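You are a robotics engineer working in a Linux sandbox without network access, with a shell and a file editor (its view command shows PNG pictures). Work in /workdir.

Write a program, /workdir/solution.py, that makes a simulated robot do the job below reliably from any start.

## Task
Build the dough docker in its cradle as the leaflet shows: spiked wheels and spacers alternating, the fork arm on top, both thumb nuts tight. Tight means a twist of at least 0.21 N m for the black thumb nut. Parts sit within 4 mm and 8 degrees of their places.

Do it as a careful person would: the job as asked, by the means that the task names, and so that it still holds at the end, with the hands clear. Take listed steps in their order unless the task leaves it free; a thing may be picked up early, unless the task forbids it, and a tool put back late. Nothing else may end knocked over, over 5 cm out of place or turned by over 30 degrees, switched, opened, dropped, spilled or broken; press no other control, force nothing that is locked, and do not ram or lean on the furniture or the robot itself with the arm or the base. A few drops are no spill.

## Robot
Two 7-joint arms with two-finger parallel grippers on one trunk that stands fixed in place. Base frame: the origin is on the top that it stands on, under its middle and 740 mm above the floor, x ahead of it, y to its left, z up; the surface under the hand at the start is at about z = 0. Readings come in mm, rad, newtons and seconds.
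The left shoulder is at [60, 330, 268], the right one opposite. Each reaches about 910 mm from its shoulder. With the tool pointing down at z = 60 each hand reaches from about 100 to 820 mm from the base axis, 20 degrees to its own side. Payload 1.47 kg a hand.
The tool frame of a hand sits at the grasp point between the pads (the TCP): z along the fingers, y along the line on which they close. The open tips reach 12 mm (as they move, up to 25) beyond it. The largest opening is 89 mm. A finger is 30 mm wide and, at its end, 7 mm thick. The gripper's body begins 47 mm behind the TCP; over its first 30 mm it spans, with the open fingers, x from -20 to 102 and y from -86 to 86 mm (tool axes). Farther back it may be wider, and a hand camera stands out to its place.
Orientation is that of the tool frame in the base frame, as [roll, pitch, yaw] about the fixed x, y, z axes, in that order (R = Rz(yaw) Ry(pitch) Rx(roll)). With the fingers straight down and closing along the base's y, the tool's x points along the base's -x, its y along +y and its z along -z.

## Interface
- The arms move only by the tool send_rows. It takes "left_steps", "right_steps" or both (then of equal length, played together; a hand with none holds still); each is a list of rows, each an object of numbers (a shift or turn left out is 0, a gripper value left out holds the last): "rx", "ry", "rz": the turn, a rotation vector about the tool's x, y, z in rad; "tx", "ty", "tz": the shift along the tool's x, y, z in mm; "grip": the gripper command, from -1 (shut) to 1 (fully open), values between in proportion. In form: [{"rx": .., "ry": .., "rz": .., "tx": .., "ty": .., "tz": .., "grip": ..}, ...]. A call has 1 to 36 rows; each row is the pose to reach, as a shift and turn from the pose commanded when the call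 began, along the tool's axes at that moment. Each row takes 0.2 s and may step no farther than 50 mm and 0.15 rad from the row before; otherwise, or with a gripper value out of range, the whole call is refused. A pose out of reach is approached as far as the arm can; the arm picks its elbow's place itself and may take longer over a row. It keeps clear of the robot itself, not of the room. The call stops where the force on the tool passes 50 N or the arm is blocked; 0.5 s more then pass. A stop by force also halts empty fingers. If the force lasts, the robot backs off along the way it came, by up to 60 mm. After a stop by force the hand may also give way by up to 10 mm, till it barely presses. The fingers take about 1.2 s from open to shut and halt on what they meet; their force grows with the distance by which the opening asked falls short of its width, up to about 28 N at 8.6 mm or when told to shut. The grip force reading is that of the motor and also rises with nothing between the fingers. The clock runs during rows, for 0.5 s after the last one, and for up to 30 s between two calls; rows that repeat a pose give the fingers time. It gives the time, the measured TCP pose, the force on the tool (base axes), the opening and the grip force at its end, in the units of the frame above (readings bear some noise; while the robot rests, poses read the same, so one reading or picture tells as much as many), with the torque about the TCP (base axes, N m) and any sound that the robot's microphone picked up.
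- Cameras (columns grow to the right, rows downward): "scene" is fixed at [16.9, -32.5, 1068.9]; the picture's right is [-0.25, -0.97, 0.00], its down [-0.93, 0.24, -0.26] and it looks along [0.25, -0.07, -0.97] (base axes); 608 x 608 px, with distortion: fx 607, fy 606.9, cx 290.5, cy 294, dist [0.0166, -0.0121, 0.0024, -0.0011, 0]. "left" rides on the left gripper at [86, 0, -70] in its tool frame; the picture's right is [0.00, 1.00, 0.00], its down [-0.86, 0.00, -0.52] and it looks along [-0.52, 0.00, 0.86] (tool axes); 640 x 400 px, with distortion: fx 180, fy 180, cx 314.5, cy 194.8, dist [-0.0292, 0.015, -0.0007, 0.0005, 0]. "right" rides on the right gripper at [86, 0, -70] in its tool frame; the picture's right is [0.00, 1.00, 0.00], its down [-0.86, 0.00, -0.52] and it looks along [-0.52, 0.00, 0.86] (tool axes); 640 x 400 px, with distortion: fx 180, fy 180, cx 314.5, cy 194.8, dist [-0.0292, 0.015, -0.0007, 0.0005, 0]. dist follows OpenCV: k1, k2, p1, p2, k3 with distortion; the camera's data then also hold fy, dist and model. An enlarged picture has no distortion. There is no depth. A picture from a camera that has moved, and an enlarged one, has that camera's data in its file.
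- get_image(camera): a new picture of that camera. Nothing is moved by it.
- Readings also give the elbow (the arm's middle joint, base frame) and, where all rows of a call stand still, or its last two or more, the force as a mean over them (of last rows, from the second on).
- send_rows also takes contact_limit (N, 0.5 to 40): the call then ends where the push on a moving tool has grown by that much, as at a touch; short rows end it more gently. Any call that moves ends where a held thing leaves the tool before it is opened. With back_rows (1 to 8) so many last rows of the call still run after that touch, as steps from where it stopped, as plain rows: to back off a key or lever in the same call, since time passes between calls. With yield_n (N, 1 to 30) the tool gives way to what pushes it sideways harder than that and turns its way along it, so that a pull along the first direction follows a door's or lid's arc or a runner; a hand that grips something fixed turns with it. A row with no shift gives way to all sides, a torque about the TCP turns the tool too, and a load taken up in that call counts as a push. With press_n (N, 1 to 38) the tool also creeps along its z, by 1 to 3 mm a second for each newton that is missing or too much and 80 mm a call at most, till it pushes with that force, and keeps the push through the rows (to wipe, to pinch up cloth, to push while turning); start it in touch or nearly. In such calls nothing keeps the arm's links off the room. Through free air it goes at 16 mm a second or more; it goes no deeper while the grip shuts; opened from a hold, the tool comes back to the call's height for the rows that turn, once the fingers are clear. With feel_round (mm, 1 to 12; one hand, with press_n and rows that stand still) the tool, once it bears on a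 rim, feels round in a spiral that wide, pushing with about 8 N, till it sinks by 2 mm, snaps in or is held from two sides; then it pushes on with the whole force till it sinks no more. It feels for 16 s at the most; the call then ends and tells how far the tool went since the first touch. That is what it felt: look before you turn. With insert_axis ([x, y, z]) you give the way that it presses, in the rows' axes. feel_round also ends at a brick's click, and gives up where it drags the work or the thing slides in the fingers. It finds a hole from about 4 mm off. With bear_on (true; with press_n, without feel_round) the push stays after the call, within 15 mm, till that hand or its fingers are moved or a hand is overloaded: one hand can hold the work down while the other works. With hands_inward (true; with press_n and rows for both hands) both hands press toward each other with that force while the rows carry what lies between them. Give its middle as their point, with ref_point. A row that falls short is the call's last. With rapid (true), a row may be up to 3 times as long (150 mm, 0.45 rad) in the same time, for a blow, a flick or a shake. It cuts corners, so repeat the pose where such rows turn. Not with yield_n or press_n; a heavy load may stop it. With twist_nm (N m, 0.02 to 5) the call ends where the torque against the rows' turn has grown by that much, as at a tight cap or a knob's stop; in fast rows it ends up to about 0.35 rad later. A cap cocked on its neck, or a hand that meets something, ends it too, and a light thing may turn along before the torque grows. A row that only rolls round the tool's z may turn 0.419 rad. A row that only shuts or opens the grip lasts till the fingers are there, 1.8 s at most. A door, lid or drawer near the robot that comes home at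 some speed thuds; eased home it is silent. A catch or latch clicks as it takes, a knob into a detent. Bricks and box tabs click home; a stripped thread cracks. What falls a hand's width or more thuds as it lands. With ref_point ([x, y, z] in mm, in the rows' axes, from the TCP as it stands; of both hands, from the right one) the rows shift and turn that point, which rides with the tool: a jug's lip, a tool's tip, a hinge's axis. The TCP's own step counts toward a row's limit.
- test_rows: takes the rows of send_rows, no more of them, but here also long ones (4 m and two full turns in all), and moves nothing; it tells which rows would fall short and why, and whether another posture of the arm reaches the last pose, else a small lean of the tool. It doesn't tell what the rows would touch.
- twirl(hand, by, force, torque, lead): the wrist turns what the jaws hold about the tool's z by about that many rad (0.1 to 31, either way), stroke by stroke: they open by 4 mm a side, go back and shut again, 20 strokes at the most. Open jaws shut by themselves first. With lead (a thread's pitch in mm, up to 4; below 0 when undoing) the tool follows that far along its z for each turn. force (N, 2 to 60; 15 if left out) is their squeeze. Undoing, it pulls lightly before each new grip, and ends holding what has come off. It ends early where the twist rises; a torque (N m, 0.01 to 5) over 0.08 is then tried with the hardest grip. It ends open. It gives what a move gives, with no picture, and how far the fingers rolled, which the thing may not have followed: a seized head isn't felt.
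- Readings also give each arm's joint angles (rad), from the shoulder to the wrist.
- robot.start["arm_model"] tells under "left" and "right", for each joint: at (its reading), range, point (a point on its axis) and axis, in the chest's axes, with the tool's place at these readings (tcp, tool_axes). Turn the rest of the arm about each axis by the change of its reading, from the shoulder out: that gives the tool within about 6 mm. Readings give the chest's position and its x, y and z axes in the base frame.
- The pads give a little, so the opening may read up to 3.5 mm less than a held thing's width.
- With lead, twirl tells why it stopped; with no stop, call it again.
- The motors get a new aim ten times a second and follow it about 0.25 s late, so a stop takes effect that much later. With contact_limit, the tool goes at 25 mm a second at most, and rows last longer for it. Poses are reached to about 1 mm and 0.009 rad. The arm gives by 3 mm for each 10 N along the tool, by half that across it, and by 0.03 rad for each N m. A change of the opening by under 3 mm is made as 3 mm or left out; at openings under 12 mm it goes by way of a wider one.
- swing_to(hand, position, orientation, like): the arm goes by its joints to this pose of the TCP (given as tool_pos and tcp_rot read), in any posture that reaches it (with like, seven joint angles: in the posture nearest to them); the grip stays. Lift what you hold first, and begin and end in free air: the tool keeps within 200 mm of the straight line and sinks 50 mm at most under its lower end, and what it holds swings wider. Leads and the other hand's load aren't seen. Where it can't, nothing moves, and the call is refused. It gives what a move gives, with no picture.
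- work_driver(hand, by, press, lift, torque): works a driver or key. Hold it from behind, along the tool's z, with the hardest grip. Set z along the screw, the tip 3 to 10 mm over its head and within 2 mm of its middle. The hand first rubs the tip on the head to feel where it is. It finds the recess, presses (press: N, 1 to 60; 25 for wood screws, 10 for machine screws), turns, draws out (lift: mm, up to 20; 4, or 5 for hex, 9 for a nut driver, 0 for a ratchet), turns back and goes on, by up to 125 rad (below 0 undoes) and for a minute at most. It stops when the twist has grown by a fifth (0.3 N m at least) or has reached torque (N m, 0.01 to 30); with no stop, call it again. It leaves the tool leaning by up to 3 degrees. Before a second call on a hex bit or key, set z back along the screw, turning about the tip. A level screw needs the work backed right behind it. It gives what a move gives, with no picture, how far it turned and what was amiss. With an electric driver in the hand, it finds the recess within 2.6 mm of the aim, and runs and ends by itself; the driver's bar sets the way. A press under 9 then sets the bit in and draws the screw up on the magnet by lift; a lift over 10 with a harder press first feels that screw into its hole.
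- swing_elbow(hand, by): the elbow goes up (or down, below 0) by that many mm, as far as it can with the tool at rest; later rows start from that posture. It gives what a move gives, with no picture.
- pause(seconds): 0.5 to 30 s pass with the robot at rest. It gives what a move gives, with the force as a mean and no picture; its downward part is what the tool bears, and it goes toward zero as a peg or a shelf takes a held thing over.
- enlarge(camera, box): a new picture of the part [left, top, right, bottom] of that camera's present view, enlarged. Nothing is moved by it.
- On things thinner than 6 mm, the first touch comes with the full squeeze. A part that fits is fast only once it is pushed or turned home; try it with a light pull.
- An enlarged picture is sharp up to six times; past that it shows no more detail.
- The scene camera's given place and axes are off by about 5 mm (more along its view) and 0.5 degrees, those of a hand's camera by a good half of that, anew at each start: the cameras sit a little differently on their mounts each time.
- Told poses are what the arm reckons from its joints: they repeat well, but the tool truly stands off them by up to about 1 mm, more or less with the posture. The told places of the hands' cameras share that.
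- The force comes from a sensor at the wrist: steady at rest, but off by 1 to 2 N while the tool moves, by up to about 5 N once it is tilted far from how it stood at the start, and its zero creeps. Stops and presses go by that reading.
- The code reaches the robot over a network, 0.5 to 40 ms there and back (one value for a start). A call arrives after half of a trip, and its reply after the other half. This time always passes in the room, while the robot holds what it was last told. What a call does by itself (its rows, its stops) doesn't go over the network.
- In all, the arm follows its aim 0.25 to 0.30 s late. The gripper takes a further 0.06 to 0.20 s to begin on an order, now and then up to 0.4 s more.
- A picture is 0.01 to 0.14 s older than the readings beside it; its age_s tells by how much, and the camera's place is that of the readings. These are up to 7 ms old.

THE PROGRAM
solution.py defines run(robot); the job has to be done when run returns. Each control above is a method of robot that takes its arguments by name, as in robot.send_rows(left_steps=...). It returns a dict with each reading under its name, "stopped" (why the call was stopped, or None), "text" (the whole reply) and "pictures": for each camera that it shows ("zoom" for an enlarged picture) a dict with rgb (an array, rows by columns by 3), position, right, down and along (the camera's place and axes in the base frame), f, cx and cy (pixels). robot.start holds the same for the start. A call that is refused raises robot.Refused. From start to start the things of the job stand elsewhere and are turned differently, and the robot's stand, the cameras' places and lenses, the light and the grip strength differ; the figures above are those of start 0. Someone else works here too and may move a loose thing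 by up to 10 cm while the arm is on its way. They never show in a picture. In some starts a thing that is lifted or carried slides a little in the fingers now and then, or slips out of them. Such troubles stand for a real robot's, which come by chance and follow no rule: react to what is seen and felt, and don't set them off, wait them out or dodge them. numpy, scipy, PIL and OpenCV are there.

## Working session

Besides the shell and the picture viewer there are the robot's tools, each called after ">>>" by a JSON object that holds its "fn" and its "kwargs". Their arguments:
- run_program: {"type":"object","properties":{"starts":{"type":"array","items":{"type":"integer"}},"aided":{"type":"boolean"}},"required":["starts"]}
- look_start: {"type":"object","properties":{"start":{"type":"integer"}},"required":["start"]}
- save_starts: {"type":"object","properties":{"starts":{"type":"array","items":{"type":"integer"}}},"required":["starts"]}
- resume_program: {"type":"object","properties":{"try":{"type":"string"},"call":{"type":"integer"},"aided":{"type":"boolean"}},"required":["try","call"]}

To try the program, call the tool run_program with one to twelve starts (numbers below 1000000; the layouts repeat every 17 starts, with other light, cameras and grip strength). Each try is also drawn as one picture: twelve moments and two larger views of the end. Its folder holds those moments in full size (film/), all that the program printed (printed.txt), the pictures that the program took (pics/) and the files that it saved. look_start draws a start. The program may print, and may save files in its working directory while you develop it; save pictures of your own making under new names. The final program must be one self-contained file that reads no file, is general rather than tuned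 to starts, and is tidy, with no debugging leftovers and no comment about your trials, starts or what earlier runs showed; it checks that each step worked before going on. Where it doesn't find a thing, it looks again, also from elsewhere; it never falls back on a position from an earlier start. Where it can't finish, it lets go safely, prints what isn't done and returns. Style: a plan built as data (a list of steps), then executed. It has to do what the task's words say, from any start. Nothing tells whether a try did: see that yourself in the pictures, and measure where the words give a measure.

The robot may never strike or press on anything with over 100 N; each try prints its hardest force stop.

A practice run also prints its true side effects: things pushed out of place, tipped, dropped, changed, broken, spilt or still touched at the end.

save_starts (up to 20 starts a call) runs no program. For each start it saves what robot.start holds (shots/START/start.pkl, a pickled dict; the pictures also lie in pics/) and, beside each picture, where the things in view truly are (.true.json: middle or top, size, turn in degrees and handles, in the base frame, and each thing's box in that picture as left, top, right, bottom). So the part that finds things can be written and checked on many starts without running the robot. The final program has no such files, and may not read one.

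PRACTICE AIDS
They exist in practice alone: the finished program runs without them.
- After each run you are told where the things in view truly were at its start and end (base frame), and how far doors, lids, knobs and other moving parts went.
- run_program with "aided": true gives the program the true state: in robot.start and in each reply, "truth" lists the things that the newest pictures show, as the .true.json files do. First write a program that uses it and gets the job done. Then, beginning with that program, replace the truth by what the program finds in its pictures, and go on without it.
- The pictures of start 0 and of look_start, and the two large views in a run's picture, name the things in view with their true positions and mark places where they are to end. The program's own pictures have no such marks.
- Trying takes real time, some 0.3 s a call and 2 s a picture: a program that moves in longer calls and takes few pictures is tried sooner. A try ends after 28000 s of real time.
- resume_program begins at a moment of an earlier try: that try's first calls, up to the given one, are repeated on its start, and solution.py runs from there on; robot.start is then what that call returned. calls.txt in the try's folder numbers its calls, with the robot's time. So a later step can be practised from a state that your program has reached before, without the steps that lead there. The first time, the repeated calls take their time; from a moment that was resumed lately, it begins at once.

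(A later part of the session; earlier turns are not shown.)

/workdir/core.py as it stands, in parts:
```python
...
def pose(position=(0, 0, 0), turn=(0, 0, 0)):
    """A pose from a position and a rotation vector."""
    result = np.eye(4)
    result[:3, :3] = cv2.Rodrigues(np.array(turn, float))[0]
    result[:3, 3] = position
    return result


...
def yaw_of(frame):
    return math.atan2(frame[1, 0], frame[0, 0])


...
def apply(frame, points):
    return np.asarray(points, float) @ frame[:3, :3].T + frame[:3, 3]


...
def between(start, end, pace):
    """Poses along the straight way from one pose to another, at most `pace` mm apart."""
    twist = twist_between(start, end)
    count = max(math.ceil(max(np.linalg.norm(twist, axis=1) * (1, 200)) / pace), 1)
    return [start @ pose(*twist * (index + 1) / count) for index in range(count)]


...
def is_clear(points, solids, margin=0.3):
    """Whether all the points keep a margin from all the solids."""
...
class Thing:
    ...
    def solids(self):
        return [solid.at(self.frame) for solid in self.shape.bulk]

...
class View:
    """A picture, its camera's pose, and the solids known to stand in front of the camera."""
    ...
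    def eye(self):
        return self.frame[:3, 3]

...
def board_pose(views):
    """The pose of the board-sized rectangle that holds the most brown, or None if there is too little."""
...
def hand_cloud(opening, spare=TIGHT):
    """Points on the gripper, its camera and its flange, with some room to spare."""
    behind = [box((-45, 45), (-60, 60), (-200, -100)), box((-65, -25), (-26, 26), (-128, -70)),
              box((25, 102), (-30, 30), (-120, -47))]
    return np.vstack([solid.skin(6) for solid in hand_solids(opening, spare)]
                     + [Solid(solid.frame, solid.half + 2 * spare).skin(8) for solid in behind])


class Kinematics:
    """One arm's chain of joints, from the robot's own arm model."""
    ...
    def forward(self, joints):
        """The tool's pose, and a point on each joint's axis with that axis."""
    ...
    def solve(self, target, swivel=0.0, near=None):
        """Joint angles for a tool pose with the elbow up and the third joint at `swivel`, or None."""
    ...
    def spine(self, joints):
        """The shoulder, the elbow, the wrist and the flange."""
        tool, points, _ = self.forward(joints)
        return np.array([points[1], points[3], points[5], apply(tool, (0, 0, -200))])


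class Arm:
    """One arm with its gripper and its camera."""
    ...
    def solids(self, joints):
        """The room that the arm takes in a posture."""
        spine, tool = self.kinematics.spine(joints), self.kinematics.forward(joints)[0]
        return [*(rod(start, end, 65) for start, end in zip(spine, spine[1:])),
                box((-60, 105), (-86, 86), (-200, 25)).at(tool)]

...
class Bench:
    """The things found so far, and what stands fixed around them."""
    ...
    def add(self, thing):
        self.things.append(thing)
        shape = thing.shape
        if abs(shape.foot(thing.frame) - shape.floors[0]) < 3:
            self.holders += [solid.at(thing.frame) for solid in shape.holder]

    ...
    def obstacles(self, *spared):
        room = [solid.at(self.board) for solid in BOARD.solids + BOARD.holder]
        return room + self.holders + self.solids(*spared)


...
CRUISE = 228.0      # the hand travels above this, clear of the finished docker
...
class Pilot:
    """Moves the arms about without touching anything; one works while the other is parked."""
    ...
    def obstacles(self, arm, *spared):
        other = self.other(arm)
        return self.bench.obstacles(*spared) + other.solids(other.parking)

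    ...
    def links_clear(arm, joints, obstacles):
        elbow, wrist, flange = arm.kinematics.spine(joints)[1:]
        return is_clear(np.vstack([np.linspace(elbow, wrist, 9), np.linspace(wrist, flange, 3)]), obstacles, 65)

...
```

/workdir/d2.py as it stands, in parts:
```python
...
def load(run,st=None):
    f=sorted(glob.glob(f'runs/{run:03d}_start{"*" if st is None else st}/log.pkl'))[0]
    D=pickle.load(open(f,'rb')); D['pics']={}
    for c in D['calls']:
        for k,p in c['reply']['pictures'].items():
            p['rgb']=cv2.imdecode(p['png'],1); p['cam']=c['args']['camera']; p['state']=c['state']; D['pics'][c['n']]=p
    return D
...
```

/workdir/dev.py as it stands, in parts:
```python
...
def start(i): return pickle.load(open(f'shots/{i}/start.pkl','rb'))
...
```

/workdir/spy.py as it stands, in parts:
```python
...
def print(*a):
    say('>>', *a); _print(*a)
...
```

```bash
cd /workdir && for s in 0 1 6 16; do echo == $s; tail -32 runs/020_start$s/trace.txt | cut -c1-220; done; cat d2.py dev.py ed.py
```

```text
== 0
#146 396s send_ r  [357.6, -184.5, 111.2] F [0.2, -0.9, 0.1] M [0.15, 0.07, -0.02] w 39.1 0.1
#147 398s send_ r {'contact_limit': 7.0} [357.6, -184.5, 136.0] F [0.4, -0.5, -0.2] M [0.09, 0.12, -0.01] w 39.1 0.0
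>> frame in the cradle: the right arm cannot follow a straight line there
#148 399s send_ r {'contact_limit': 7.0} [357.3, -184.5, 161.8] F [0.4, -0.5, -0.1] M [0.09, 0.11, -0.01] w 39.1 0.1
>> frame in the cradle: the right arm cannot follow a straight line there
#149 401s send_ r {'contact_limit': 7.0} [357.3, -184.4, 186.1] F [0.2, -0.6, 0.1] M [0.12, 0.08, -0.02] w 39.1 0.1
>> frame in the cradle: the right arm cannot follow a straight line there
#150 402s send_ r {'contact_limit': 7.0} [357.3, -184.9, 211.3] F [0.6, -0.8, 0.0] M [0.12, 0.14, -0.04] w 39.1 0.1
>> frame in the cradle: the right arm cannot follow a straight line there
>> frame in the cradle: the right arm cannot follow a straight line there
>> frame in the cradle: the right arm cannot follow a straight line there
Traceback (most recent call last):
  File "solution.py", line 1581, in run
    try: _real_run(spy)
         ~~~~~~~~~^^^^^
  File "solution.py", line 1537, in run
    pilot.park(arm)
    ~~~~~~~~~~^^^^^
  File "solution.py", line 1024, in park
    self.rise(arm)
    ~~~~~~~~~^^^^^
  File "solution.py", line 1018, in rise
    if climb > 8 and move(shifted(arm.aim, way * min(climb, most) / way[2])):
                     ~~~~^^^^^^^^^^^^^^^^^^^^^^^^^^^^^^^^^^^^^^^^^^^^^^^^^^^
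  File "solution.py", line 852, in glide
    if self.line(target, 10.0, contact_limit=7.0):
       ~~~~~~~~~^^^^^^^^^^^^^^^^^^^^^^^^^^^^^^^^^
  File "solution.py", line 838, in line
    raise Trouble(f"the {self.name} arm cannot follow a straight line there")
<run_path>.Trouble: the right arm cannot follow a straight line there

TIME 339 {'swing_to': 97, 'enlarge': 40, 'send_rows': 14} cpu 185 cores 2 Sat Dec 26 02:12:23 2026
== 1
height 7.5 of 0.0 0.0 (0, 0.7) at [-0.49  0.64]
#153 404s send_ r {'contact_limit': 7.0} [450.2, -238.6, 127.1] F [0.1, 0.5, -3.7] M [-0.05, 0.1, -0.03] w 26.7 22.8
#154 407s send_ r {'contact_limit': 4.0} [450.6, -238.7, 115.0] F [-0.1, 0.3, -3.4] M [-0.05, 0.02, -0.04] w 26.7 22.4 stopped in row 7 (right hand): the force on the tool changed by as much as was asked; the commanded p
height -0.48 of 0.0 0.0 (0, -0.7) at [ 0.03 -0.5 ]
#155 408s send_ r  [450.6, -238.8, 114.9] F [-0.2, 0.4, 0.6] M [-0.04, 0.02, -0.03] w 39.1 0.2
>> frame in the cradle: the right arm cannot follow a straight line there
>> frame in the cradle: the right arm cannot follow a straight line there
>> frame in the cradle: the right arm cannot follow a straight line there
>> frame in the cradle: the right arm cannot follow a straight line there
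>> frame in the cradle: the right arm cannot follow a straight line there
>> frame in the cradle: the right arm cannot follow a straight line there
Traceback (most recent call last):
  File "solution.py", line 1581, in run
    try: _real_run(spy)
         ~~~~~~~~~^^^^^
  File "solution.py", line 1537, in run
    pilot.park(arm)
    ~~~~~~~~~~^^^^^
  File "solution.py", line 1024, in park
    self.rise(arm)
    ~~~~~~~~~^^^^^
  File "solution.py", line 1018, in rise
    if climb > 8 and move(shifted(arm.aim, way * min(climb, most) / way[2])):
                     ~~~~^^^^^^^^^^^^^^^^^^^^^^^^^^^^^^^^^^^^^^^^^^^^^^^^^^^
  File "solution.py", line 852, in glide
    if self.line(target, 10.0, contact_limit=7.0):
       ~~~~~~~~~^^^^^^^^^^^^^^^^^^^^^^^^^^^^^^^^^
  File "solution.py", line 838, in line
    raise Trouble(f"the {self.name} arm cannot follow a straight line there")
<run_path>.Trouble: the right arm cannot follow a straight line there

TIME 338 {'swing_to': 98, 'enlarge': 39, 'send_rows': 23} cpu 179 cores 2 Sat Dec 26 02:12:24 2026
== 6
Traceback (most recent call last):
  File "solution.py", line 1581, in run
    try: _real_run(spy)
         ~~~~~~~~~^^^^^
  File "solution.py", line 1523, in run
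    scout.survey(robot)
    ~~~~~~~~~~~~^^^^^^^
  File "solution.py", line 1157, in survey
    tiles = self.sweep()
  File "solution.py", line 1098, in sweep
    return [self.tile(middle) for middle in apply(self.bench.board, middles)]
            ~~~~~~~~~^^^^^^^^
  File "solution.py", line 1092, in tile
    arm = self.pilot.go_and_see(area, self.bench.solids(), self.bench.arms, height=290.0)
  File "solution.py", line 1056, in go_and_see
    self.travel(arm, joints, tool)
    ~~~~~~~~~~~^^^^^^^^^^^^^^^^^^^
  File "solution.py", line 1028, in travel
    self.park(self.other(arm))
    ~~~~~~~~~^^^^^^^^^^^^^^^^^
  File "solution.py", line 1025, in park
    self.swing(arm, arm.parking)
    ~~~~~~~~~~^^^^^^^^^^^^^^^^^^
  File "solution.py", line 1012, in swing
    raise Trouble(f"the {arm.name} arm has no clear way there")
<run_path>.Trouble: the left arm has no clear way there

TIME 3 {} cpu 2 cores 2 Sat Dec 26 02:12:24 2026
== 16
Traceback (most recent call last):
  File "solution.py", line 1581, in run
    try: _real_run(spy)
         ~~~~~~~~~^^^^^
  File "solution.py", line 1523, in run
    scout.survey(robot)
    ~~~~~~~~~~~~^^^^^^^
  File "solution.py", line 1157, in survey
    tiles = self.sweep()
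  File "solution.py", line 1098, in sweep
    return [self.tile(middle) for middle in apply(self.bench.board, middles)]
            ~~~~~~~~~^^^^^^^^
  File "solution.py", line 1092, in tile
    arm = self.pilot.go_and_see(area, self.bench.solids(), self.bench.arms, height=290.0)
  File "solution.py", line 1056, in go_and_see
    self.travel(arm, joints, tool)
    ~~~~~~~~~~~^^^^^^^^^^^^^^^^^^^
  File "solution.py", line 1028, in travel
    self.park(self.other(arm))
    ~~~~~~~~~^^^^^^^^^^^^^^^^^
  File "solution.py", line 1025, in park
    self.swing(arm, arm.parking)
    ~~~~~~~~~~^^^^^^^^^^^^^^^^^^
  File "solution.py", line 1012, in swing
    raise Trouble(f"the {arm.name} arm has no clear way there")
<run_path>.Trouble: the left arm has no clear way there

TIME 4 {} cpu 2 cores 2 Sat Dec 26 02:12:23 2026
import pickle,glob,json,re,math,numpy as np,cv2
from PIL import Image
from dev import tile, truth, start
import core
from core import *
np.set_printoptions(precision=2,suppress=True,linewidth=200)
def load(run,st=None):
    f=sorted(glob.glob(f'runs/{run:03d}_start{"*" if st is None else st}/log.pkl'))[0]
    D=pickle.load(open(f,'rb')); D['pics']={}
    for c in D['calls']:
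        for k,p in c['reply']['pictures'].items():
            p['rgb']=cv2.imdecode(p['png'],1); p['cam']=c['args']['camera']; p['state']=c['state']; D['pics'][c['n']]=p
    return D
def view_old(D,n,mend=np.eye(4)):
    p=D['pics'][n]; c=p['cam']
    if c=='scene': return View(p)
    s=D['start']; T=pose(s[c+'_tool_pos'],Rotation.from_euler('xyz',s[c+'_tcp_rot']).as_rotvec())
    mount=inverse(T)@camera_frame(s['pictures'][c])
    return View(p,mend,camera_frame(p)@inverse(mount),p['state'][c+'_grip_width'])
def ortho(v,c,z,hx,hy,res,yaw=0,grid=None):
    xs=np.arange(-hx,hx,res); ys=np.arange(hy,-hy,-res); U,V=np.meshgrid(xs,ys)
    X=np.stack([c[0]+U*np.cos(yaw)-V*np.sin(yaw),c[1]+U*np.sin(yaw)+V*np.cos(yaw),0*U+z],-1)
    uv=v.project(X).astype(np.float32)
    im=np.clip(cv2.remap(v.rgb,uv[...,0],uv[...,1],cv2.INTER_CUBIC),0,255).astype(np.uint8)
    if grid:
        for g in np.arange(-2000,2000,grid):
            u=int(round((g+hx)/res)); w=int(round((hy-g)/res))
            if 0<=u<im.shape[1]: im[::4,u]=(255,0,0); cv2.putText(im,'%g'%g,(u+2,12),0,.4,(255,255,0))
            if 0<=w<im.shape[0]: im[w,::4]=(255,0,0); cv2.putText(im,'%g'%g,(2,w-2),0,.4,(255,255,0))
    return im
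def F(i): return np.array([t for t in truth(i%17) if t['name']=='docker frame'][0]['centre'])
def label(im,s):
    im=np.ascontiguousarray(im); cv2.putText(im,str(s),(4,im.shape[0]-6),0,.5,(0,255,0),1); return im
import pickle,json,glob,numpy as np,cv2
from PIL import Image
from lib0 import project
def start(i): return pickle.load(open(f'shots/{i}/start.pkl','rb'))
def truth(i):
    T={}
    for c in ('scene','left','right'):
        for t in json.load(open(f'shots/{i}/pics/000_{c}.true.json'))['things']: T[(t['name'],tuple(t['centre']))]=t
    return list(T.values())
def log(run):
    return pickle.load(open(glob.glob(f'runs/{run:03d}_*/log.pkl')[0],'rb'))
def ortho(p,c,z,hx,hy,res,yaw=0,grid=None):
    """x (local) to the right, y up"""
    xs=np.arange(-hx,hx,res); ys=np.arange(hy,-hy,-res); U,V=np.meshgrid(xs,ys)
    X=np.stack([c[0]+U*np.cos(yaw)-V*np.sin(yaw),c[1]+U*np.sin(yaw)+V*np.cos(yaw),0*U+z],-1)
    uv=project(p,X).astype(np.float32); uv[((X-p['position'])@p['along'])<=0]=-9
    im=cv2.remap(p['rgb'],uv[...,0],uv[...,1],cv2.INTER_CUBIC)
    if grid:
        for g in np.arange(-2000,2000,grid):
            u=int(round((g+hx)/res)); v=int(round((hy-g)/res))
            if 0<=u<im.shape[1]: im[::4,u]=(255,0,0); cv2.putText(im,'%g'%g,(u+2,12),0,.4,(255,255,0))
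            if 0<=v<im.shape[0]: im[v,::4]=(255,0,0); cv2.putText(im,'%g'%g,(2,v-2),0,.4,(255,255,0))
    return im
def tile(ims,out,cols=3):
    w=max(i.shape[1] for i in ims);h=max(i.shape[0] for i in ims); rows=(len(ims)+cols-1)//cols
    M=np.zeros((h*rows,w*min(cols,len(ims)),3),np.uint8)
    for k,i in enumerate(ims):
        if i.ndim==2: i=np.dstack([i]*3)
        M[(k//cols)*h:(k//cols)*h+i.shape[0],(k%cols)*w:(k%cols)*w+i.shape[1]]=i
    Image.fromarray(M).save(out)
def ray(p,u,v):
    K=np.array([[p['f'],0,p['cx']],[0,p.get('fy',p['f']),p['cy']],[0,0,1]])
    x,y=cv2.undistortPoints(np.array([[[u,v]]],float),K,np.array(p.get('dist',np.zeros(5)),float)).ravel()
    d=x*p['right']+y*p['down']+p['along']; return p['position'],d/np.linalg.norm(d)
def tri(*obs):
    A=np.zeros((3,3));b=np.zeros(3)
    for p,u,v in obs:
        o,d=ray(p,u,v); M=np.eye(3)-np.outer(d,d); A+=M;b+=M@o
    X=np.linalg.solve(A,b); return X.round(1),[np.round(project(p,X)-(u,v),1).tolist() for p,u,v in obs]
def onz(p,u,v,z):
    o,d=ray(p,u,v); return (o+d*(z-o[2])/d[2]).round(1)
def sub(f,a,b,c=1):
    f=f if '/' in f else __import__('glob').glob(f'src/{f}_*.py')[0]
    s=open(f).read(); assert a in s,(f,a); open(f,'w').write(s.replace(a,b,c))
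```

View /workdir/start0/pics/000_scene.png

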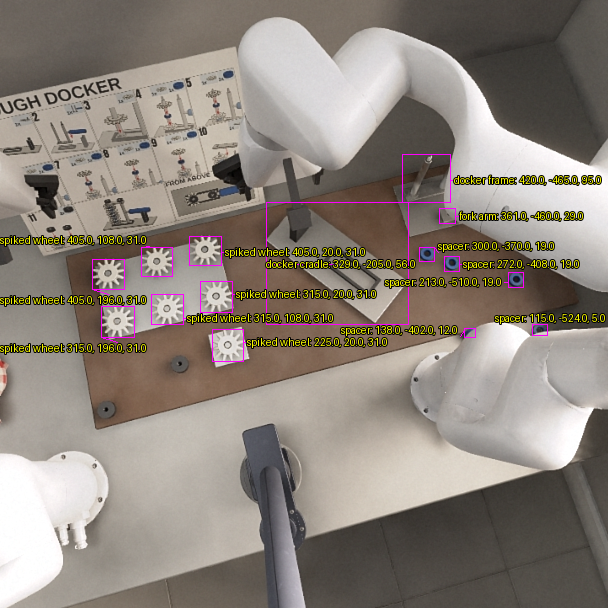

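```bash
cd /workdir && cat > t9.py <<'E'
from d2 import *
import sys
for st in (0,1):
    D=load(20,st)
    K=Kinematics(D['start']['arm_model']['right'],np.array(D['start']['chest position']))
    print(K.limits.T)
    for c in D['calls'][-22:]:
        if 't' in c['reply']:
            r=c['reply']; print(c['n'],c['call'],np.array(r['right_tool_pos']),np.array(r['right_tcp_rot']),np.array(r['right_joint angles']),np.array(r['right_elbow']), c['args'].get('like') and np.array(c['args']['like']))
E
python3 t9.py; grep -v '^#' runs/020_start0/trace.txt | cut -c1-200 | head -60
```

```text
[[-3.05 -2.02 -3.05 -0.05 -3.05 -1.66 -3.05]
 [ 3.05  2.06  3.05  3.16  3.05  3.11  3.05]]
129 send_rows [ 419.4 -479.8  151.5] [ 3.14 -0.58  1.57] [-0.6   0.1  -0.05  2.19  0.48  1.27 -2.46] [ 125. -377.  555.] None
131 send_rows [ 420.1 -480.   131.3] [ 3.14 -0.58  1.57] [-0.59  0.13 -0.05  2.2   0.49  1.22 -2.49] [ 132.9 -383.   551.9] None
132 send_rows [ 419.7 -480.1  106.2] [ 3.14 -0.58  1.57] [-0.59  0.18 -0.05  2.22  0.51  1.16 -2.52] [ 145. -390.  547.] None
133 send_rows [ 419.8 -480.1  106.2] [ 3.14 -0.58  1.57] [-0.59  0.18 -0.05  2.22  0.51  1.16 -2.52] [ 145. -390.  547.] None
134 send_rows [ 420.3 -480.1  131.5] [ 3.14 -0.58  1.57] [-0.59  0.13 -0.05  2.2   0.49  1.22 -2.48] [ 133.1 -382.1  551.9] None
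135 send_rows [ 419.6 -479.8  257.9] [ 3.14 -0.58  1.57] [-0.59 -0.03 -0.07  2.02  0.44  1.53 -2.34] [  93.1 -357.   563. ] None
136 swing_to [ 409.8 -311.6  390.1] [-2.93  0.56 -0.29] [ 0.06 -0.   -0.23  1.6   0.31  2.06  0.26] [ 111.1 -339.   560.8] [ 0.16  0.   -0.34  1.59  0.31  2.06  0.25]
137 swing_to [480.3 -92.7 257.3] [ 3.13 -0.58 -2.5 ] [ 0.92  0.64 -0.6   1.17  0.19  1.99  2.84] [ 210.1 -182.1  477.9] [ 0.92  0.64 -0.6   1.17  0.19  1.99  2.85]
139 send_rows [ 424.6 -134.6  257.7] [ 3.13 -0.58 -2.5 ] [ 1.06  0.34 -0.64  1.59  0.07  1.84  2.89] [ 154.8 -225.   530. ] None
140 send_rows [ 356.7 -184.2  134.2] [-3.14 -0.58 -2.5 ] [ 1.11  0.17 -0.62  2.16  0.    1.42  2.96] [ 128.1 -261.9  550. ] None
142 send_rows [ 357.9 -184.6  127. ] [-3.14 -0.58 -2.5 ] [ 1.1   0.19 -0.62  2.16  0.01  1.4   2.96] [ 131.1 -258.1  547.9] None
143 send_rows [ 357.3 -184.1  119. ] [ 3.14 -0.58 -2.5 ] [ 1.1   0.2  -0.61  2.17  0.02  1.38  2.95] [ 132.9 -254.2  546. ] None
144 send_rows [ 357.1 -184.4  123.3] [ 3.14 -0.58 -2.5 ] [ 1.1   0.19 -0.61  2.17  0.01  1.39  2.96] [ 131.  -256.   546.8] None
145 send_rows [ 357.7 -184.5  111.3] [ 3.14 -0.58 -2.5 ] [ 1.09  0.22 -0.61  2.18  0.02  1.36  2.95] [ 135.1 -250.2  545.1] None
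146 send_rows [ 357.6 -184.5  111.2] [ 3.14 -0.58 -2.5 ] [ 1.09  0.22 -0.61  2.18  0.02  1.36  2.95] [ 135.1 -250.2  545.1] None
147 send_rows [ 357.6 -184.5  136. ] [ 3.14 -0.58 -2.5 ] [ 1.1   0.17 -0.61  2.15 -0.    1.43  2.96] [ 128.1 -263.   550. ] None
148 send_rows [ 357.3 -184.5  161.8] [ 3.14 -0.58 -2.5 ] [ 1.1   0.12 -0.61  2.12 -0.02  1.5   2.98] [ 122.1 -274.9  554.1] None
149 send_rows [ 357.3 -184.4  186.1] [ 3.14 -0.58 -2.5 ] [ 1.1   0.08 -0.6   2.08 -0.04  1.56  2.99] [ 117.  -284.   557.1] None
150 send_rows [ 357.3 -184.9  211.3] [ 3.14 -0.58 -2.5 ] [ 1.1   0.05 -0.6   2.04 -0.05  1.63  3.  ] [ 112.1 -292.   559. ] None
[[-3.05 -2.02 -3.05 -0.05 -3.05 -1.66 -3.05]
 [ 3.05  2.06  3.05  3.16  3.05  3.11  3.05]]
134 swing_to [ 380.2 -234.   257.5] [ 3.13 -0.56 -0.05] [ 0.41 -0.9   0.    2.85 -0.38  0.72  0.69] [-121.1 -408.9  490.9] [ 0.41 -0.9   0.    2.85 -0.38  0.72  0.7 ]
136 send_rows [ 450.2 -238.   258.3] [ 3.13 -0.56 -0.05] [ 0.34 -0.6  -0.05  2.69 -0.42  0.55  0.65] [ -54.  -374.1  538.9] None
137 send_rows [ 448.1 -240.2  135.5] [ 3.13 -0.56 -0.06] [-0.08 -0.3   0.24  2.83 -0.82  0.08  1.03] [  22.9 -313.9  562.9] None
139 send_rows [ 450.8 -239.3  130.1] [ 3.13 -0.55 -0.06] [-0.1  -0.27  0.26  2.82 -0.83  0.08  1.05] [  33.1 -314.1  564. ] None
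140 send_rows [ 450.8 -239.3  123.4] [ 3.13 -0.55 -0.06] [-0.18 -0.25  0.33  2.81 -0.92  0.05  1.12] [  40.1 -309.1  563.9] None
141 send_rows [ 450.7 -239.   127.5] [ 3.13 -0.55 -0.06] [-0.13 -0.26  0.28  2.81 -0.86  0.07  1.07] [  35.2 -312.1  564.1] None
142 send_rows [ 451.7 -238.9  123.5] [ 3.13 -0.55 -0.06] [-0.19 -0.24  0.33  2.81 -0.92  0.05  1.12] [  40.8 -309.   564. ] None
143 send_rows [ 451.6 -239.4  127.4] [ 3.13 -0.55 -0.06] [-0.14 -0.26  0.29  2.81 -0.86  0.07  1.07] [  36.9 -311.9  564. ] None
144 send_rows [ 451.9 -239.1  123.6] [ 3.13 -0.55 -0.06] [-0.19 -0.24  0.33  2.81 -0.91  0.05  1.12] [  42.  -309.1  564. ] None
145 send_rows [ 450.1 -239.3  126.7] [ 3.13 -0.55 -0.06] [-0.14 -0.26  0.29  2.81 -0.86  0.07  1.08] [  36.  -311.1  563.9] None
146 send_rows [ 451.1 -239.4  123.7] [ 3.13 -0.55 -0.06] [-0.18 -0.25  0.33  2.81 -0.91  0.05  1.11] [  41.  -308.9  564. ] None
147 send_rows [ 451.3 -239.1  137.1] [ 3.13 -0.55 -0.06] [-0.04 -0.29  0.21  2.82 -0.76  0.11  0.98] [  25.  -316.9  563.1] None
149 send_rows [ 451.4 -239.4  131.7] [ 3.13 -0.56 -0.06] [-0.13 -0.27  0.28  2.82 -0.85  0.07  1.06] [  31.1 -310.9  563.8] None
150 send_rows [ 450.8 -238.9  123.4] [ 3.13 -0.56 -0.06] [-0.24 -0.25  0.38  2.81 -0.95  0.03  1.16] [  40.  -304.9  564. ] None
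151 send_rows [ 450.8 -240.5  126.9] [ 3.14 -0.56 -0.07] [-0.18 -0.26  0.33  2.82 -0.89  0.05  1.1 ] [  35.9 -307.9  563.9] None
152 send_rows [ 450.1 -239.8  123. ] [ 3.13 -0.56 -0.06] [-0.25 -0.25  0.38  2.81 -0.95  0.03  1.16] [  40.  -304.9  564.1] None
153 send_rows [ 450.2 -238.6  127.1] [ 3.13 -0.56 -0.07] [-0.19 -0.26  0.34  2.82 -0.89  0.05  1.11] [  35.  -308.1  563.8] None
154 send_rows [ 450.6 -238.7  115. ] [ 3.13 -0.56 -0.07] [-0.39 -0.22  0.5   2.79 -1.09  0.01  1.29] [  51.  -299.1  564.1] None
155 send_rows [ 450.6 -238.8  114.9] [ 3.13 -0.56 -0.07] [-0.39 -0.22  0.5   2.79 -1.09  0.01  1.29] [  51.  -299.1  564.1] None
hints cradle [(0.89, [328.0, -210.0, 24.0]), (0.87, [332.0, -201.0, 25.0]), (0.87, [272.0, -252.0, 23.0]), (0.62, [276.0, -243.0, 24.0]), (0.44, [293.0, -280.0, 30.0]), (0.42, [313.0, -170.0, 28.0]), 
CALIBRATE right 0.89 [ 328.67 -205.37   23.  ] tilt 0.12 [2.13 0.18 2.1 ] [0.07 0.41 0.37]
CALIBRATE left 0.88 [ 329.65 -204.44   23.01] tilt 0.20 [ 1.42 -0.81  2.44] [-0.25  0.08 -0.04]
BOARD [ 304.55 -171.37   14.  ] -0.2250847010518461
hints cradle [(0.9, [329.0, -205.0, 23.0]), (0.87, [273.0, -247.0, 22.0]), (0.87, [329.0, -205.0, 22.0]), (0.62, [273.0, -247.0, 22.0]), (0.46, [300.0, -270.0, 30.0]), (0.41, [349.0, -233.0, 24.0]), (
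EXAMINE cradle 0.9 [ 329.67 -204.17   22.84] yaw 36.6 tilt 0.4
hints frame [(0.65, [419.0, -465.0, 19.0]), (0.17, [415.0, -564.0, 25.0])]
EXAMINE frame 0.65 [ 419.92 -465.24   18.11] yaw -90.0 tilt 0.2
hints spiked wheel [(0.79, [314.0, 196.0, 31.0]), (0.78, [309.0, 106.0, 23.0]), (0.77, [402.0, 106.0, 23.0]), (0.75, [315.0, 107.0, 30.0]), (0.74, [315.0, 106.0, 23.0]), (0.73, [310.0, 22.0, 22.0]), (
EXAMINE spiked wheel 0.8 [314.65 196.11  31.72] yaw 0.0 tilt 0.1
EXAMINE spiked wheel 0.7 [314.31 107.9   30.22] yaw -0.0 tilt 0.3
EXAMINE spiked wheel 0.79 [404.83 107.91  32.41] yaw 0.0 tilt 0.3
EXAMINE spiked wheel 0.7 [314.58  19.27  31.12] yaw -0.0 tilt 0.3
EXAMINE spiked wheel 0.77 [405.08 195.58  31.83] yaw 0.1 tilt 0.5
EXAMINE spiked wheel 0.78 [224.67  19.98  30.96] yaw -0.0 tilt 0.2
EXAMINE spiked wheel 0.8 [404.78  19.81  31.44] yaw 0.1 tilt 0.3
hints spacer [(0.97, [300.0, -371.0, 15.0]), (0.96, [286.0, -549.0, 16.0]), (0.95, [271.0, -409.0, 15.0]), (0.95, [272.0, -408.0, 17.0]), (0.94, [213.0, -510.0, 17.0]), (0.92, [271.0, -404.0, 10.0]), 
EXAMINE spacer 0.93 [ 299.35 -370.12   19.38] yaw -0.0 tilt 0.4
EXAMINE spacer 0.89 [ 286.61 -548.98   18.81] yaw -0.0 tilt 0.6
EXAMINE spacer 0.85 [ 270.94 -408.11   19.4 ] yaw -0.0 tilt 0.3
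EXAMINE spacer 0.83 [ 212.18 -509.86   19.96] yaw -0.0 tilt 0.5
EXAMINE spacer 0.86 [ 114.6  -524.74    4.2 ] yaw -0.0 tilt 0.3
EXAMINE spacer 0.73 [ 138.03 -401.36   12.34] yaw 0.0 tilt 51.8
hints fork arm [(0.87, [360.0, -460.0, 28.0]), (0.7, [106.0, -350.0, 15.0]), (0.63, [393.0, -428.0, 15.0]), (0.62, [108.0, 302.0, 13.0]), (0.52, [500.0, -58.0, 33.0]), (0.48, [206.0, 75.0, 17.0]), (0.
EXAMINE fork arm 0.87 [ 361.09 -459.87   29.49] yaw 89.9 tilt 0.7
hints thumb nut [(0.83, [210.0, 104.0, 11.0]), (0.82, [211.0, 105.0, 16.0]), (0.78, [215.0, 107.0, 23.0]), (0.78, [215.0, 107.0, 23.0]), (0.75, [167.0, 244.0, 12.0]), (0.75, [167.0, 244.0, 12.0]), (0.
EXAMINE thumb nut 0.69 [215.19 106.66  22.51] yaw 0.3 tilt 0.6
EXAMINE thumb nut 0.78 [170.53 241.92  22.95] yaw -0.0 tilt 0.5
PICK right frame [ 419.92 -465.24   18.11] heading -90 tilt 33 [-36.05   0.    81.44]
follow frame 0.76 [ 419.6  -465.5    18.16] by [-0.32 -0.26  0.05] [-0.16 -0.03 -0.03]
follow frame 0.76 [ 419.71 -465.53   18.26] by [ 0.11 -0.03  0.1 ] [ 0.12 -0.04 -0.07]
follow cradle 0.69 [ 328.78 -205.64   22.96] by [-0.89 -1.47  0.12] [-0.3   0.25 -0.05]
follow cradle 0.67 [ 328.83 -205.44   22.79] by [ 0.05  0.19 -0.18] [-0.01  0.04 -0.03]
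held 0.9 [-35.55   0.15  82.14] by [0.37 0.37 0.56] [-0.04  0.15  0.08]
height 8.0 of 0.0 0.0 (0, 0) at [-0.16  0.29]
height 0.33 of 0.0 0.0 (0, 0) at [-0.08 -0.25]
>> frame in the cradle: the right arm cannot follow a straight line there
>> frame in the cradle: the right arm cannot follow a straight line there
>> frame in the cradle: the right arm cannot follow a straight line there
>> frame in the cradle: the right arm cannot follow a straight line there
>> frame in the cradle: the right arm cannot follow a straight line there
>> frame in the cradle: the right arm cannot follow a straight line there
Traceback (most recent call last):
  File "solution.py", line 1581, in run
    try: _real_run(spy)
         ~~~~~~~~~^^^^^
  File "solution.py", line 1537, in run
    pilot.park(arm)
    ~~~~~~~~~~^^^^^
  File "solution.py", line 1024, in park
    self.rise(arm)
    ~~~~~~~~~^^^^^
  File "solution.py", line 1018, in rise
    if climb > 8 and move(shifted(arm.aim, way * min(climb, most) / way[2])):
                     ~~~~^^^^^^^^^^^^^^^^^^^^^^^^^^^^^^^^^^^^^^^^^^^^^^^^^^^
  File "solution.py", line 852, in glide
    if self.line(target, 10.0, contact_limit=7.0):
       ~~~~~~~~~^^^^^^^^^^^^^^^^^^^^^^^^^^^^^^^^^
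  File "solution.py", line 838, in line
    raise Trouble(f"the {self.name} arm cannot follow a straight line there")
```

```bash
cd /workdir && cat > t9.py <<'E'
from d2 import *
import sys
def T(r,h): return pose(r[h+'_tool_pos'],Rotation.from_euler('xyz',r[h+'_tcp_rot']).as_rotvec())
def solve7(K,target,joints,W):
    joints=joints.copy()
    for _ in range(15):
        tool, points, axes = K.forward(joints)
        spin = cv2.Rodrigues(target[:3, :3] @ tool[:3, :3].T)[0].ravel()
        error = np.r_[(target[:3, 3] - tool[:3, 3]) / 300, spin]
        if np.abs(error).max() < 5e-4: return joints
        J = np.vstack([np.cross(axes, tool[:3, 3] - points).T / 300, axes.T])*W
        joints+=W*(J.T@np.linalg.solve(J@J.T+1e-5*np.eye(6),error))
    return joints
E7=[];E6=[]
for run,st in ((20,0),(20,1),(19,2)):
    D=load(run,st); prev=D['start']
    Ks={h:Kinematics(D['start']['arm_model'][h],np.array(D['start']['chest position'])) for h in ('left','right')}
    for c in D['calls']:
        r=c['state']
        if c['call']=='send_rows':
            h='left' if 'left_steps' in c['args'] else 'right'; K=Ks[h]
            a,b=T(prev,h),T(r,h); j0=np.array(prev[h+'_joint angles']); j1=np.array(r[h+'_joint angles'])
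            if np.linalg.norm(a[:3,3]-b[:3,3])>50:
                out=[]
                for W in (np.ones(7),np.array([1,1,0,1,1,1,1.])):
                    j=j0
                    for t in between(a,b,20): j=solve7(K,t,j,W)
                    out.append(j-j1)
                E7.append(np.abs(out[0]).max());E6.append(np.abs(out[1]).max())
                if max(E7[-1],E6[-1])>.08: print(st,c['n'],h,j0,j1,'\n   7:',out[0],' 6:',out[1])
        prev=r
print(np.percentile(E7,[50,90,100]),np.percentile(E6,[50,90,100]),len(E7))
E
python3 t9.py
```

```text
1 137 right [ 0.34 -0.6  -0.05  2.69 -0.42  0.55  0.65] [-0.08 -0.3   0.24  2.83 -0.82  0.08  1.03] 
   7: [ 0.01  0.   -0.02 -0.   -0.02  0.    0.01]  6: [ 0.27  0.02 -0.29 -0.03 -0.24  0.06  0.18]
2 132 right [ 0.17 -1.11 -0.01  2.9   0.53  1.09 -1.2 ] [ 0.28 -0.89  0.14  2.81  0.67  0.88 -1.13] 
   7: [-0.01 -0.    0.    0.    0.    0.   -0.  ]  6: [ 0.19  0.   -0.16  0.02 -0.17 -0.08  0.13]
2 513 right [ 1.02 -0.09 -0.11  2.06 -0.01  1.17  2.1 ] [ 0.83 -0.19 -0.07  2.17 -0.02  1.16  1.96] 
   7: [ 0.12 -0.   -0.11  0.   -0.02 -0.    0.02]  6: [ 0.04 -0.   -0.04  0.   -0.01 -0.    0.01]
2 543 right [ 0.87 -0.28 -0.    2.26 -0.01  1.17  2.05] [ 0.79 -0.38 -0.09  2.35 -0.04  1.18  1.91] 
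   7: [ 0.01  0.   -0.01 -0.   -0.   -0.    0.  ]  6: [-0.1   0.    0.09 -0.    0.04 -0.   -0.03]
[0.01 0.02 0.12] [0.02 0.07 0.29] 93
```

```bash
cd /workdir && cat > t10.py <<'E'
from d2 import *
import sys
class R:
    def __init__(s,st): s.start=st
for i in range(17):
    st=start(i); r=R(st); rd=dict(st)
    bench=Bench(st,[Arm(r,rd,n) for n in ('right','left')]); pilot=Pilot(bench)
    bench.board=board_pose([View(p) for p in st['pictures'].values()])
    out=[]
    for arm in bench.arms:
        other=pilot.other(arm)
        obs=bench.obstacles()+other.solids(other.joints)
        j0,j1=arm.joints,arm.parking
        bad=set()
        for joints in np.linspace(j0,j1,12):
            tool=arm.kinematics.forward(joints)[0]
            if apply(tool,hand_cloud(89))[:,2].min()<CRUISE-30: bad.add('low')
            for k,s in enumerate(obs):
                if not is_clear(apply(tool,arm.cloud),[s],8): bad.add(('hand',k))
                if not pilot.links_clear(arm,joints,[s]): bad.add(('links',k))
        out.append((arm.name,arm.tool[:3,3].round(),bad))
    print(i,bench.board[:3,3].round(),round(math.degrees(yaw_of(bench.board))),np.round(st['pictures']['scene']['position']),out)
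print([arm.kinematics.forward(arm.parking)[0][:3,3] for arm in bench.arms],[arm.kinematics.spine(arm.parking) for arm in bench.arms])
E
python3 t10.py
```

```text
0 [ 309. -171.   14.] 0 [  17.  -32. 1069.] [('right', array([ 374., -116.,  310.]), set()), ('left', array([441., 258., 258.]), set())]
1 [ 354. -174.   14.] 0 [-14. 244. 936.] [('right', array([ 403., -228.,  270.]), set()), ('left', array([418., 198., 305.]), set())]
2 [357. -73.  14.] -2 [ -38.   36. 1066.] [('right', array([389., -46., 296.]), set()), ('left', array([408., 362., 280.]), set())]
3 [ 356. -217.   14.] -2 [ -73.   18. 1406.] [('right', array([ 416., -203.,  304.]), set()), ('left', array([483., 115., 259.]), set())]
4 [ 304. -167.   14.] -1 [-292. -758. 1198.] [('right', array([ 424., -189.,  314.]), set()), ('left', array([412., 210., 262.]), set())]
5 [ 306. -172.   14.] 0 [ -23.  -78. 1047.] [('right', array([ 368., -133.,  355.]), set()), ('left', array([396., 239., 316.]), set())]
6 [ 300. -273.   14.] 0 [-184.  303.  722.] [('right', array([ 180., -712.,  294.]), set()), ('left', array([317.,  44., 368.]), {('hand', 4)})]
7 [ 359. -172.   14.] -1 [148. 626. 638.] [('right', array([ 376., -110.,  343.]), set()), ('left', array([348., 179., 364.]), set())]
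8 [ 304. -167.   14.] 0 [  -1.  -31. 1111.] [('right', array([ 440., -145.,  271.]), set()), ('left', array([410., 216., 283.]), set())]
9 [304. -69.  14.] 0 [ 82. 738. 674.] [('right', array([462.,  26., 354.]), set()), ('left', array([332., 411., 350.]), set())]
10 [ 362. -123.   14.] 0 [-74. 367. 900.] [('right', array([382., -87., 326.]), set()), ('left', array([382., 261., 327.]), set())]
11 [302. -76.  14.] 0 [  28.   40. 1092.] [('right', array([462., -28., 358.]), set()), ('left', array([364., 366., 368.]), set())]
12 [ 304. -173.   14.] 0 [-122.  253.  955.] [('right', array([ 436., -154.,  274.]), set()), ('left', array([416., 204., 262.]), set())]
13 [ 311. -171.   14.] -1 [ 49. 344. 975.] [('right', array([380., -95., 356.]), set()), ('left', array([413., 209., 318.]), set())]
14 [303. -65.  14.] 0 [ 41. 702. 805.] [('right', array([462.,  14., 326.]), set()), ('left', array([415., 467., 343.]), set())]
15 [ 352. -120.   14.] 0 [-45. 659. 551.] [('right', array([ 376., -110.,  330.]), set()), ('left', array([384., 258., 298.]), set())]
16 [ 349. -270.   14.] -1 [156. 553. 639.] [('right', array([ 444., -313.,  273.]), set()), ('left', array([389.,  43., 306.]), {('hand', 4)})]
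[array([ 224.62, -468.6 ,  388.75]), array([224.78, 468.79, 388.79])] [array([[  60.  , -329.9 ,  268.  ],
       [ -81.85, -210.38,  500.78],
       [ 166.23, -419.36,  635.42],
       [ 224.38, -468.38,  588.75]]), array([[ 60.  , 330.1 , 268.  ],
       [-81.88, 210.59, 500.79],
       [166.19, 419.58, 635.41],
       [224.51, 468.59, 588.79]])]
```

```bash
cd /workdir && sed -n 1,50p runs/020_start0/prof.txt | cut -c1-150; tail -1 runs/019_start2/trace.txt; grep -v '^#' runs/020_start1/trace.txt | cut -c1-200 | head -60; ls runs/020_start1; cat runs/020_start1/*.json 2>/dev/null | head -5
```

```text
         26329034 function calls (26312493 primitive calls) in 338.937 seconds

   Ordered by: cumulative time
   List reduced from 703 to 60 due to restriction <60>

   ncalls  tottime  percall  cumtime  percall filename:lineno(function)
        1    0.005    0.005  339.011  339.011 solution.py:1516(run)
        1    0.006    0.006  314.139  314.139 solution.py:1151(survey)
        6    0.001    0.000  214.749   35.792 solution.py:1116(find)
      150    0.009    0.000  152.859    1.019 solution.py:1554(call)
      902  151.427    0.168  151.427    0.168 {built-in method select.select}
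        7    0.002    0.000  150.191   21.456 solution.py:1100(hints)
       18    0.026    0.001  110.791    6.155 solution.py:1109(examine)
       56    0.158    0.003  105.546    1.885 solution.py:1033(go_and_see)
       58    0.001    0.000  103.152    1.778 solution.py:1027(travel)
       63    0.002    0.000  103.139    1.637 solution.py:1001(swing)
       56    0.001    0.000  101.952    1.821 solution.py:643(spots)
       40    0.798    0.020  100.562    2.514 solution.py:588(outline_spots)
       72    0.007    0.000   97.577    1.355 solution.py:855(swing)
     2904   96.605    0.033   96.605    0.033 {matchTemplate}
       18    0.003    0.000   95.615    5.312 solution.py:1080(views_of)
      260    0.088    0.000   64.009    0.246 solution.py:549(best_match)
      166    0.006    0.000   63.348    0.382 solution.py:574(recognise)
       60    0.003    0.000   41.183    0.686 solution.py:874(look)
    13959    2.497    0.000   35.829    0.003 solution.py:473(agreement)
       52    0.002    0.000   35.037    0.674 solution.py:1074(look)
    24250    0.867    0.000   34.118    0.001 solution.py:444(outline)
    11817    0.063    0.000   32.058    0.003 {built-in method builtins.sum}
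    24546    0.036    0.000   31.995    0.001 solution.py:553(<genexpr>)
        2    0.001    0.000   31.463   15.732 solution.py:1136(calibrate)
    28971   13.726    0.000   27.983    0.001 solution.py:409(shows)
     1011    1.725    0.002   24.848    0.025 solution.py:498(fit)
        1    0.000    0.000   23.497   23.497 solution.py:1480(perform)
        1    0.000    0.000   18.291   18.291 solution.py:1095(sweep)
        8    0.001    0.000   18.291    2.286 solution.py:1089(tile)
       18    0.000    0.000   14.291    0.794 solution.py:829(send)
   108750    4.869    0.000   13.150    0.000 solution.py:130(hides)
        1    0.000    0.000   13.002   13.002 solution.py:1411(insert)
       22    0.001    0.000   12.617    0.573 solution.py:835(line)
  2391224   10.880    0.000   10.880    0.000 {method 'reduce' of 'numpy.ufunc' objects}
        1    0.000    0.000   10.022   10.022 solution.py:1363(fetch)
        1    0.000    0.000    9.740    9.740 solution.py:1324(pick)
       13    0.000    0.000    7.991    0.615 solution.py:850(glide)
    80947    7.742    0.000    7.892    0.000 solution.py:397(project)
       59    0.000    0.000    7.041    0.119 solution.py:1022(park)
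     1009    0.040    0.000    6.099    0.006 solution.py:535(support)
   133200    0.901    0.000    5.886    0.000 solution.py:33(pose)
>> The dough docker is built.
hints cradle [(0.84, [479.0, -240.0, 29.0]), (0.82, [550.0, -245.0, 26.0]), (0.46, [548.0, -280.0, 24.0]), (0.42, [374.0, -202.0, 25.0]), (0.4, [369.0, -271.0, 24.0]), (0.32, [377.0, -199.0, 19.0]), (
CALIBRATE right 0.85 [ 481.27 -241.87   23.  ] tilt 0.81 [-2.32  1.22  7.28] [ 0.32  0.12 -0.06]
CALIBRATE left 0.88 [ 482.47 -240.44   22.99] tilt 0.83 [2.31 1.3  0.07] [ 0.14  0.25 -0.27]
BOARD [ 354.25 -171.37   14.  ] -0.00746455012305224
hints cradle [(0.85, [482.0, -242.0, 23.0]), (0.82, [552.0, -247.0, 20.0]), (0.45, [547.0, -282.0, 21.0]), (0.39, [374.0, -206.0, 22.0]), (0.39, [369.0, -275.0, 22.0]), (0.35, [507.0, -484.0, 22.0]), 
EXAMINE cradle 0.88 [ 483.03 -240.46   23.28] yaw 176.4 tilt 1.0
hints frame [(0.69, [469.0, -466.0, 20.0]), (0.17, [470.0, -563.0, 20.0])]
EXAMINE frame 0.67 [ 470.28 -464.96   19.85] yaw -89.9 tilt 0.2
hints spiked wheel [(0.86, [372.0, 108.0, 22.0]), (0.84, [372.0, 199.0, 22.0]), (0.79, [368.0, 21.0, 29.0]), (0.72, [457.0, 108.0, 23.0]), (0.71, [459.0, 22.0, 23.0]), (0.71, [457.0, 198.0, 24.0]), (0
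EXAMINE spiked wheel 0.72 [365.06 107.61  33.08] yaw 0.0 tilt 0.1
EXAMINE spiked wheel 0.73 [364.95 195.25  33.51] yaw 0.1 tilt 0.2
EXAMINE spiked wheel 0.74 [364.72  19.52  33.07] yaw -0.0 tilt 0.2
EXAMINE spiked wheel 0.7 [454.52 107.54  33.55] yaw 0.0 tilt 0.2
EXAMINE spiked wheel 0.77 [455.17  19.11  33.11] yaw 0.1 tilt 0.2
EXAMINE spiked wheel 0.72 [454.55 195.52  32.94] yaw 0.0 tilt 0.4
EXAMINE spiked wheel 0.74 [274.09  19.52  34.69] yaw 0.0 tilt 0.1
hints spacer [(0.95, [380.0, -590.0, 17.0]), (0.94, [259.0, -556.0, 18.0]), (0.93, [351.0, -432.0, 17.0]), (0.93, [325.0, -375.0, 17.0]), (0.93, [350.0, -434.0, 16.0]), (0.91, [352.0, -431.0, 17.0]), 
EXAMINE spacer 0.93 [ 380.41 -589.37   19.6 ] yaw 0.0 tilt 0.2
EXAMINE spacer 0.91 [ 258.2  -556.28   20.91] yaw 0.0 tilt 0.4
EXAMINE spacer 0.95 [ 350.55 -432.36   19.46] yaw -0.0 tilt 0.3
EXAMINE spacer 0.93 [ 324.33 -375.18   21.32] yaw -0.0 tilt 0.6
EXAMINE spacer 0.87 [ 200.12 -474.07   21.63] yaw -0.0 tilt 0.7
EXAMINE spacer 0.9 [ 179.89 -331.44    7.96] yaw 0.0 tilt 0.5
hints fork arm [(0.81, [411.0, -460.0, 29.0]), (0.77, [411.0, -459.0, 32.0]), (0.61, [447.0, -424.0, 2.0]), (0.57, [147.0, -338.0, 33.0]), (0.55, [387.0, -441.0, 3.0]), (0.54, [553.0, 146.0, 24.0]), (
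EXAMINE fork arm 0.83 [ 410.62 -460.37   31.51] yaw 89.9 tilt 0.4
hints thumb nut [(0.79, [227.0, 87.0, 22.0]), (0.79, [227.0, 86.0, 23.0]), (0.78, [231.0, 85.0, 16.0]), (0.76, [371.0, -277.0, 16.0]), (0.71, [185.0, 218.0, 15.0]), (0.71, [185.0, 218.0, 15.0]), (0.68
EXAMINE thumb nut 0.7 [226.87  85.59  23.73] yaw 0.0 tilt 0.7
EXAMINE thumb nut 0.75 [184.83 219.02  17.1 ] yaw -1.9 tilt 55.3
PICK right frame [ 470.28 -464.96   19.85] heading -90 tilt 33 [-36.05   0.    81.44]
follow frame 0.73 [ 470.32 -466.4    19.8 ] by [ 0.03 -1.45 -0.05] [ 0.1   0.22 -0.16]
follow frame 0.7 [ 470.31 -466.28   19.65] by [-0.01  0.12 -0.15] [0.   0.12 0.01]
follow cradle 0.51 [ 479.59 -242.13   23.1 ] by [-3.44 -1.67 -0.18] [-0.04 -0.31 -0.45]
follow cradle 0.55 [ 480.23 -242.12   22.61] by [ 0.64  0.01 -0.49] [ 0.07 -0.41  0.06]
held 0.68 [-39.4    0.28  82.47] by [-2.66  0.35  1.08] [0.06 0.15 0.03]
height 9.27 of 0.0 0.0 (0, 0) at [-0.25  0.22]
height 9.37 of 0.0 0.0 (0, 0) at [ 0.33 -0.32]
height 9.48 of 0.0 0.0 (0.7, 0) at [ 0.5  -0.05]
height 9.56 of 0.0 0.0 (-0.7, 0) at [-0.15  0.22]
follow cradle 0.56 [ 480.34 -242.11   22.7 ] by [0.11 0.01 0.09] [-0.09  0.24 -0.01]
held 0.68 [-40.52   0.32  83.48] by [-1.12  0.04  1.  ] [ 0.15 -0.2  -0.05]
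height 7.92 of 0.0 0.0 (0, 0) at [ 0.03 -0.3 ]
height 7.5 of 0.0 0.0 (0, 0.7) at [-0.49  0.64]
height -0.48 of 0.0 0.0 (0, -0.7) at [ 0.03 -0.5 ]
>> frame in the cradle: the right arm cannot follow a straight line there
>> frame in the cradle: the right arm cannot follow a straight line there
>> frame in the cradle: the right arm cannot follow a straight line there
>> frame in the cradle: the right arm cannot follow a straight line there
>> frame in the cradle: the right arm cannot follow a straight line there
>> frame in the cradle: the right arm cannot follow a straight line there
Traceback (most recent call last):
  File "solution.py", line 1581, in run
    try: _real_run(spy)
         ~~~~~~~~~^^^^^
  File "solution.py", line 1537, in run
    pilot.park(arm)
    ~~~~~~~~~~^^^^^
  File "solution.py", line 1024, in park
    self.rise(arm)
    ~~~~~~~~~^^^^^
  File "solution.py", line 1018, in rise
calls.txt
film
film.png
log.pkl
pics
printed.txt
prof.txt
solution.py
trace.txt
```

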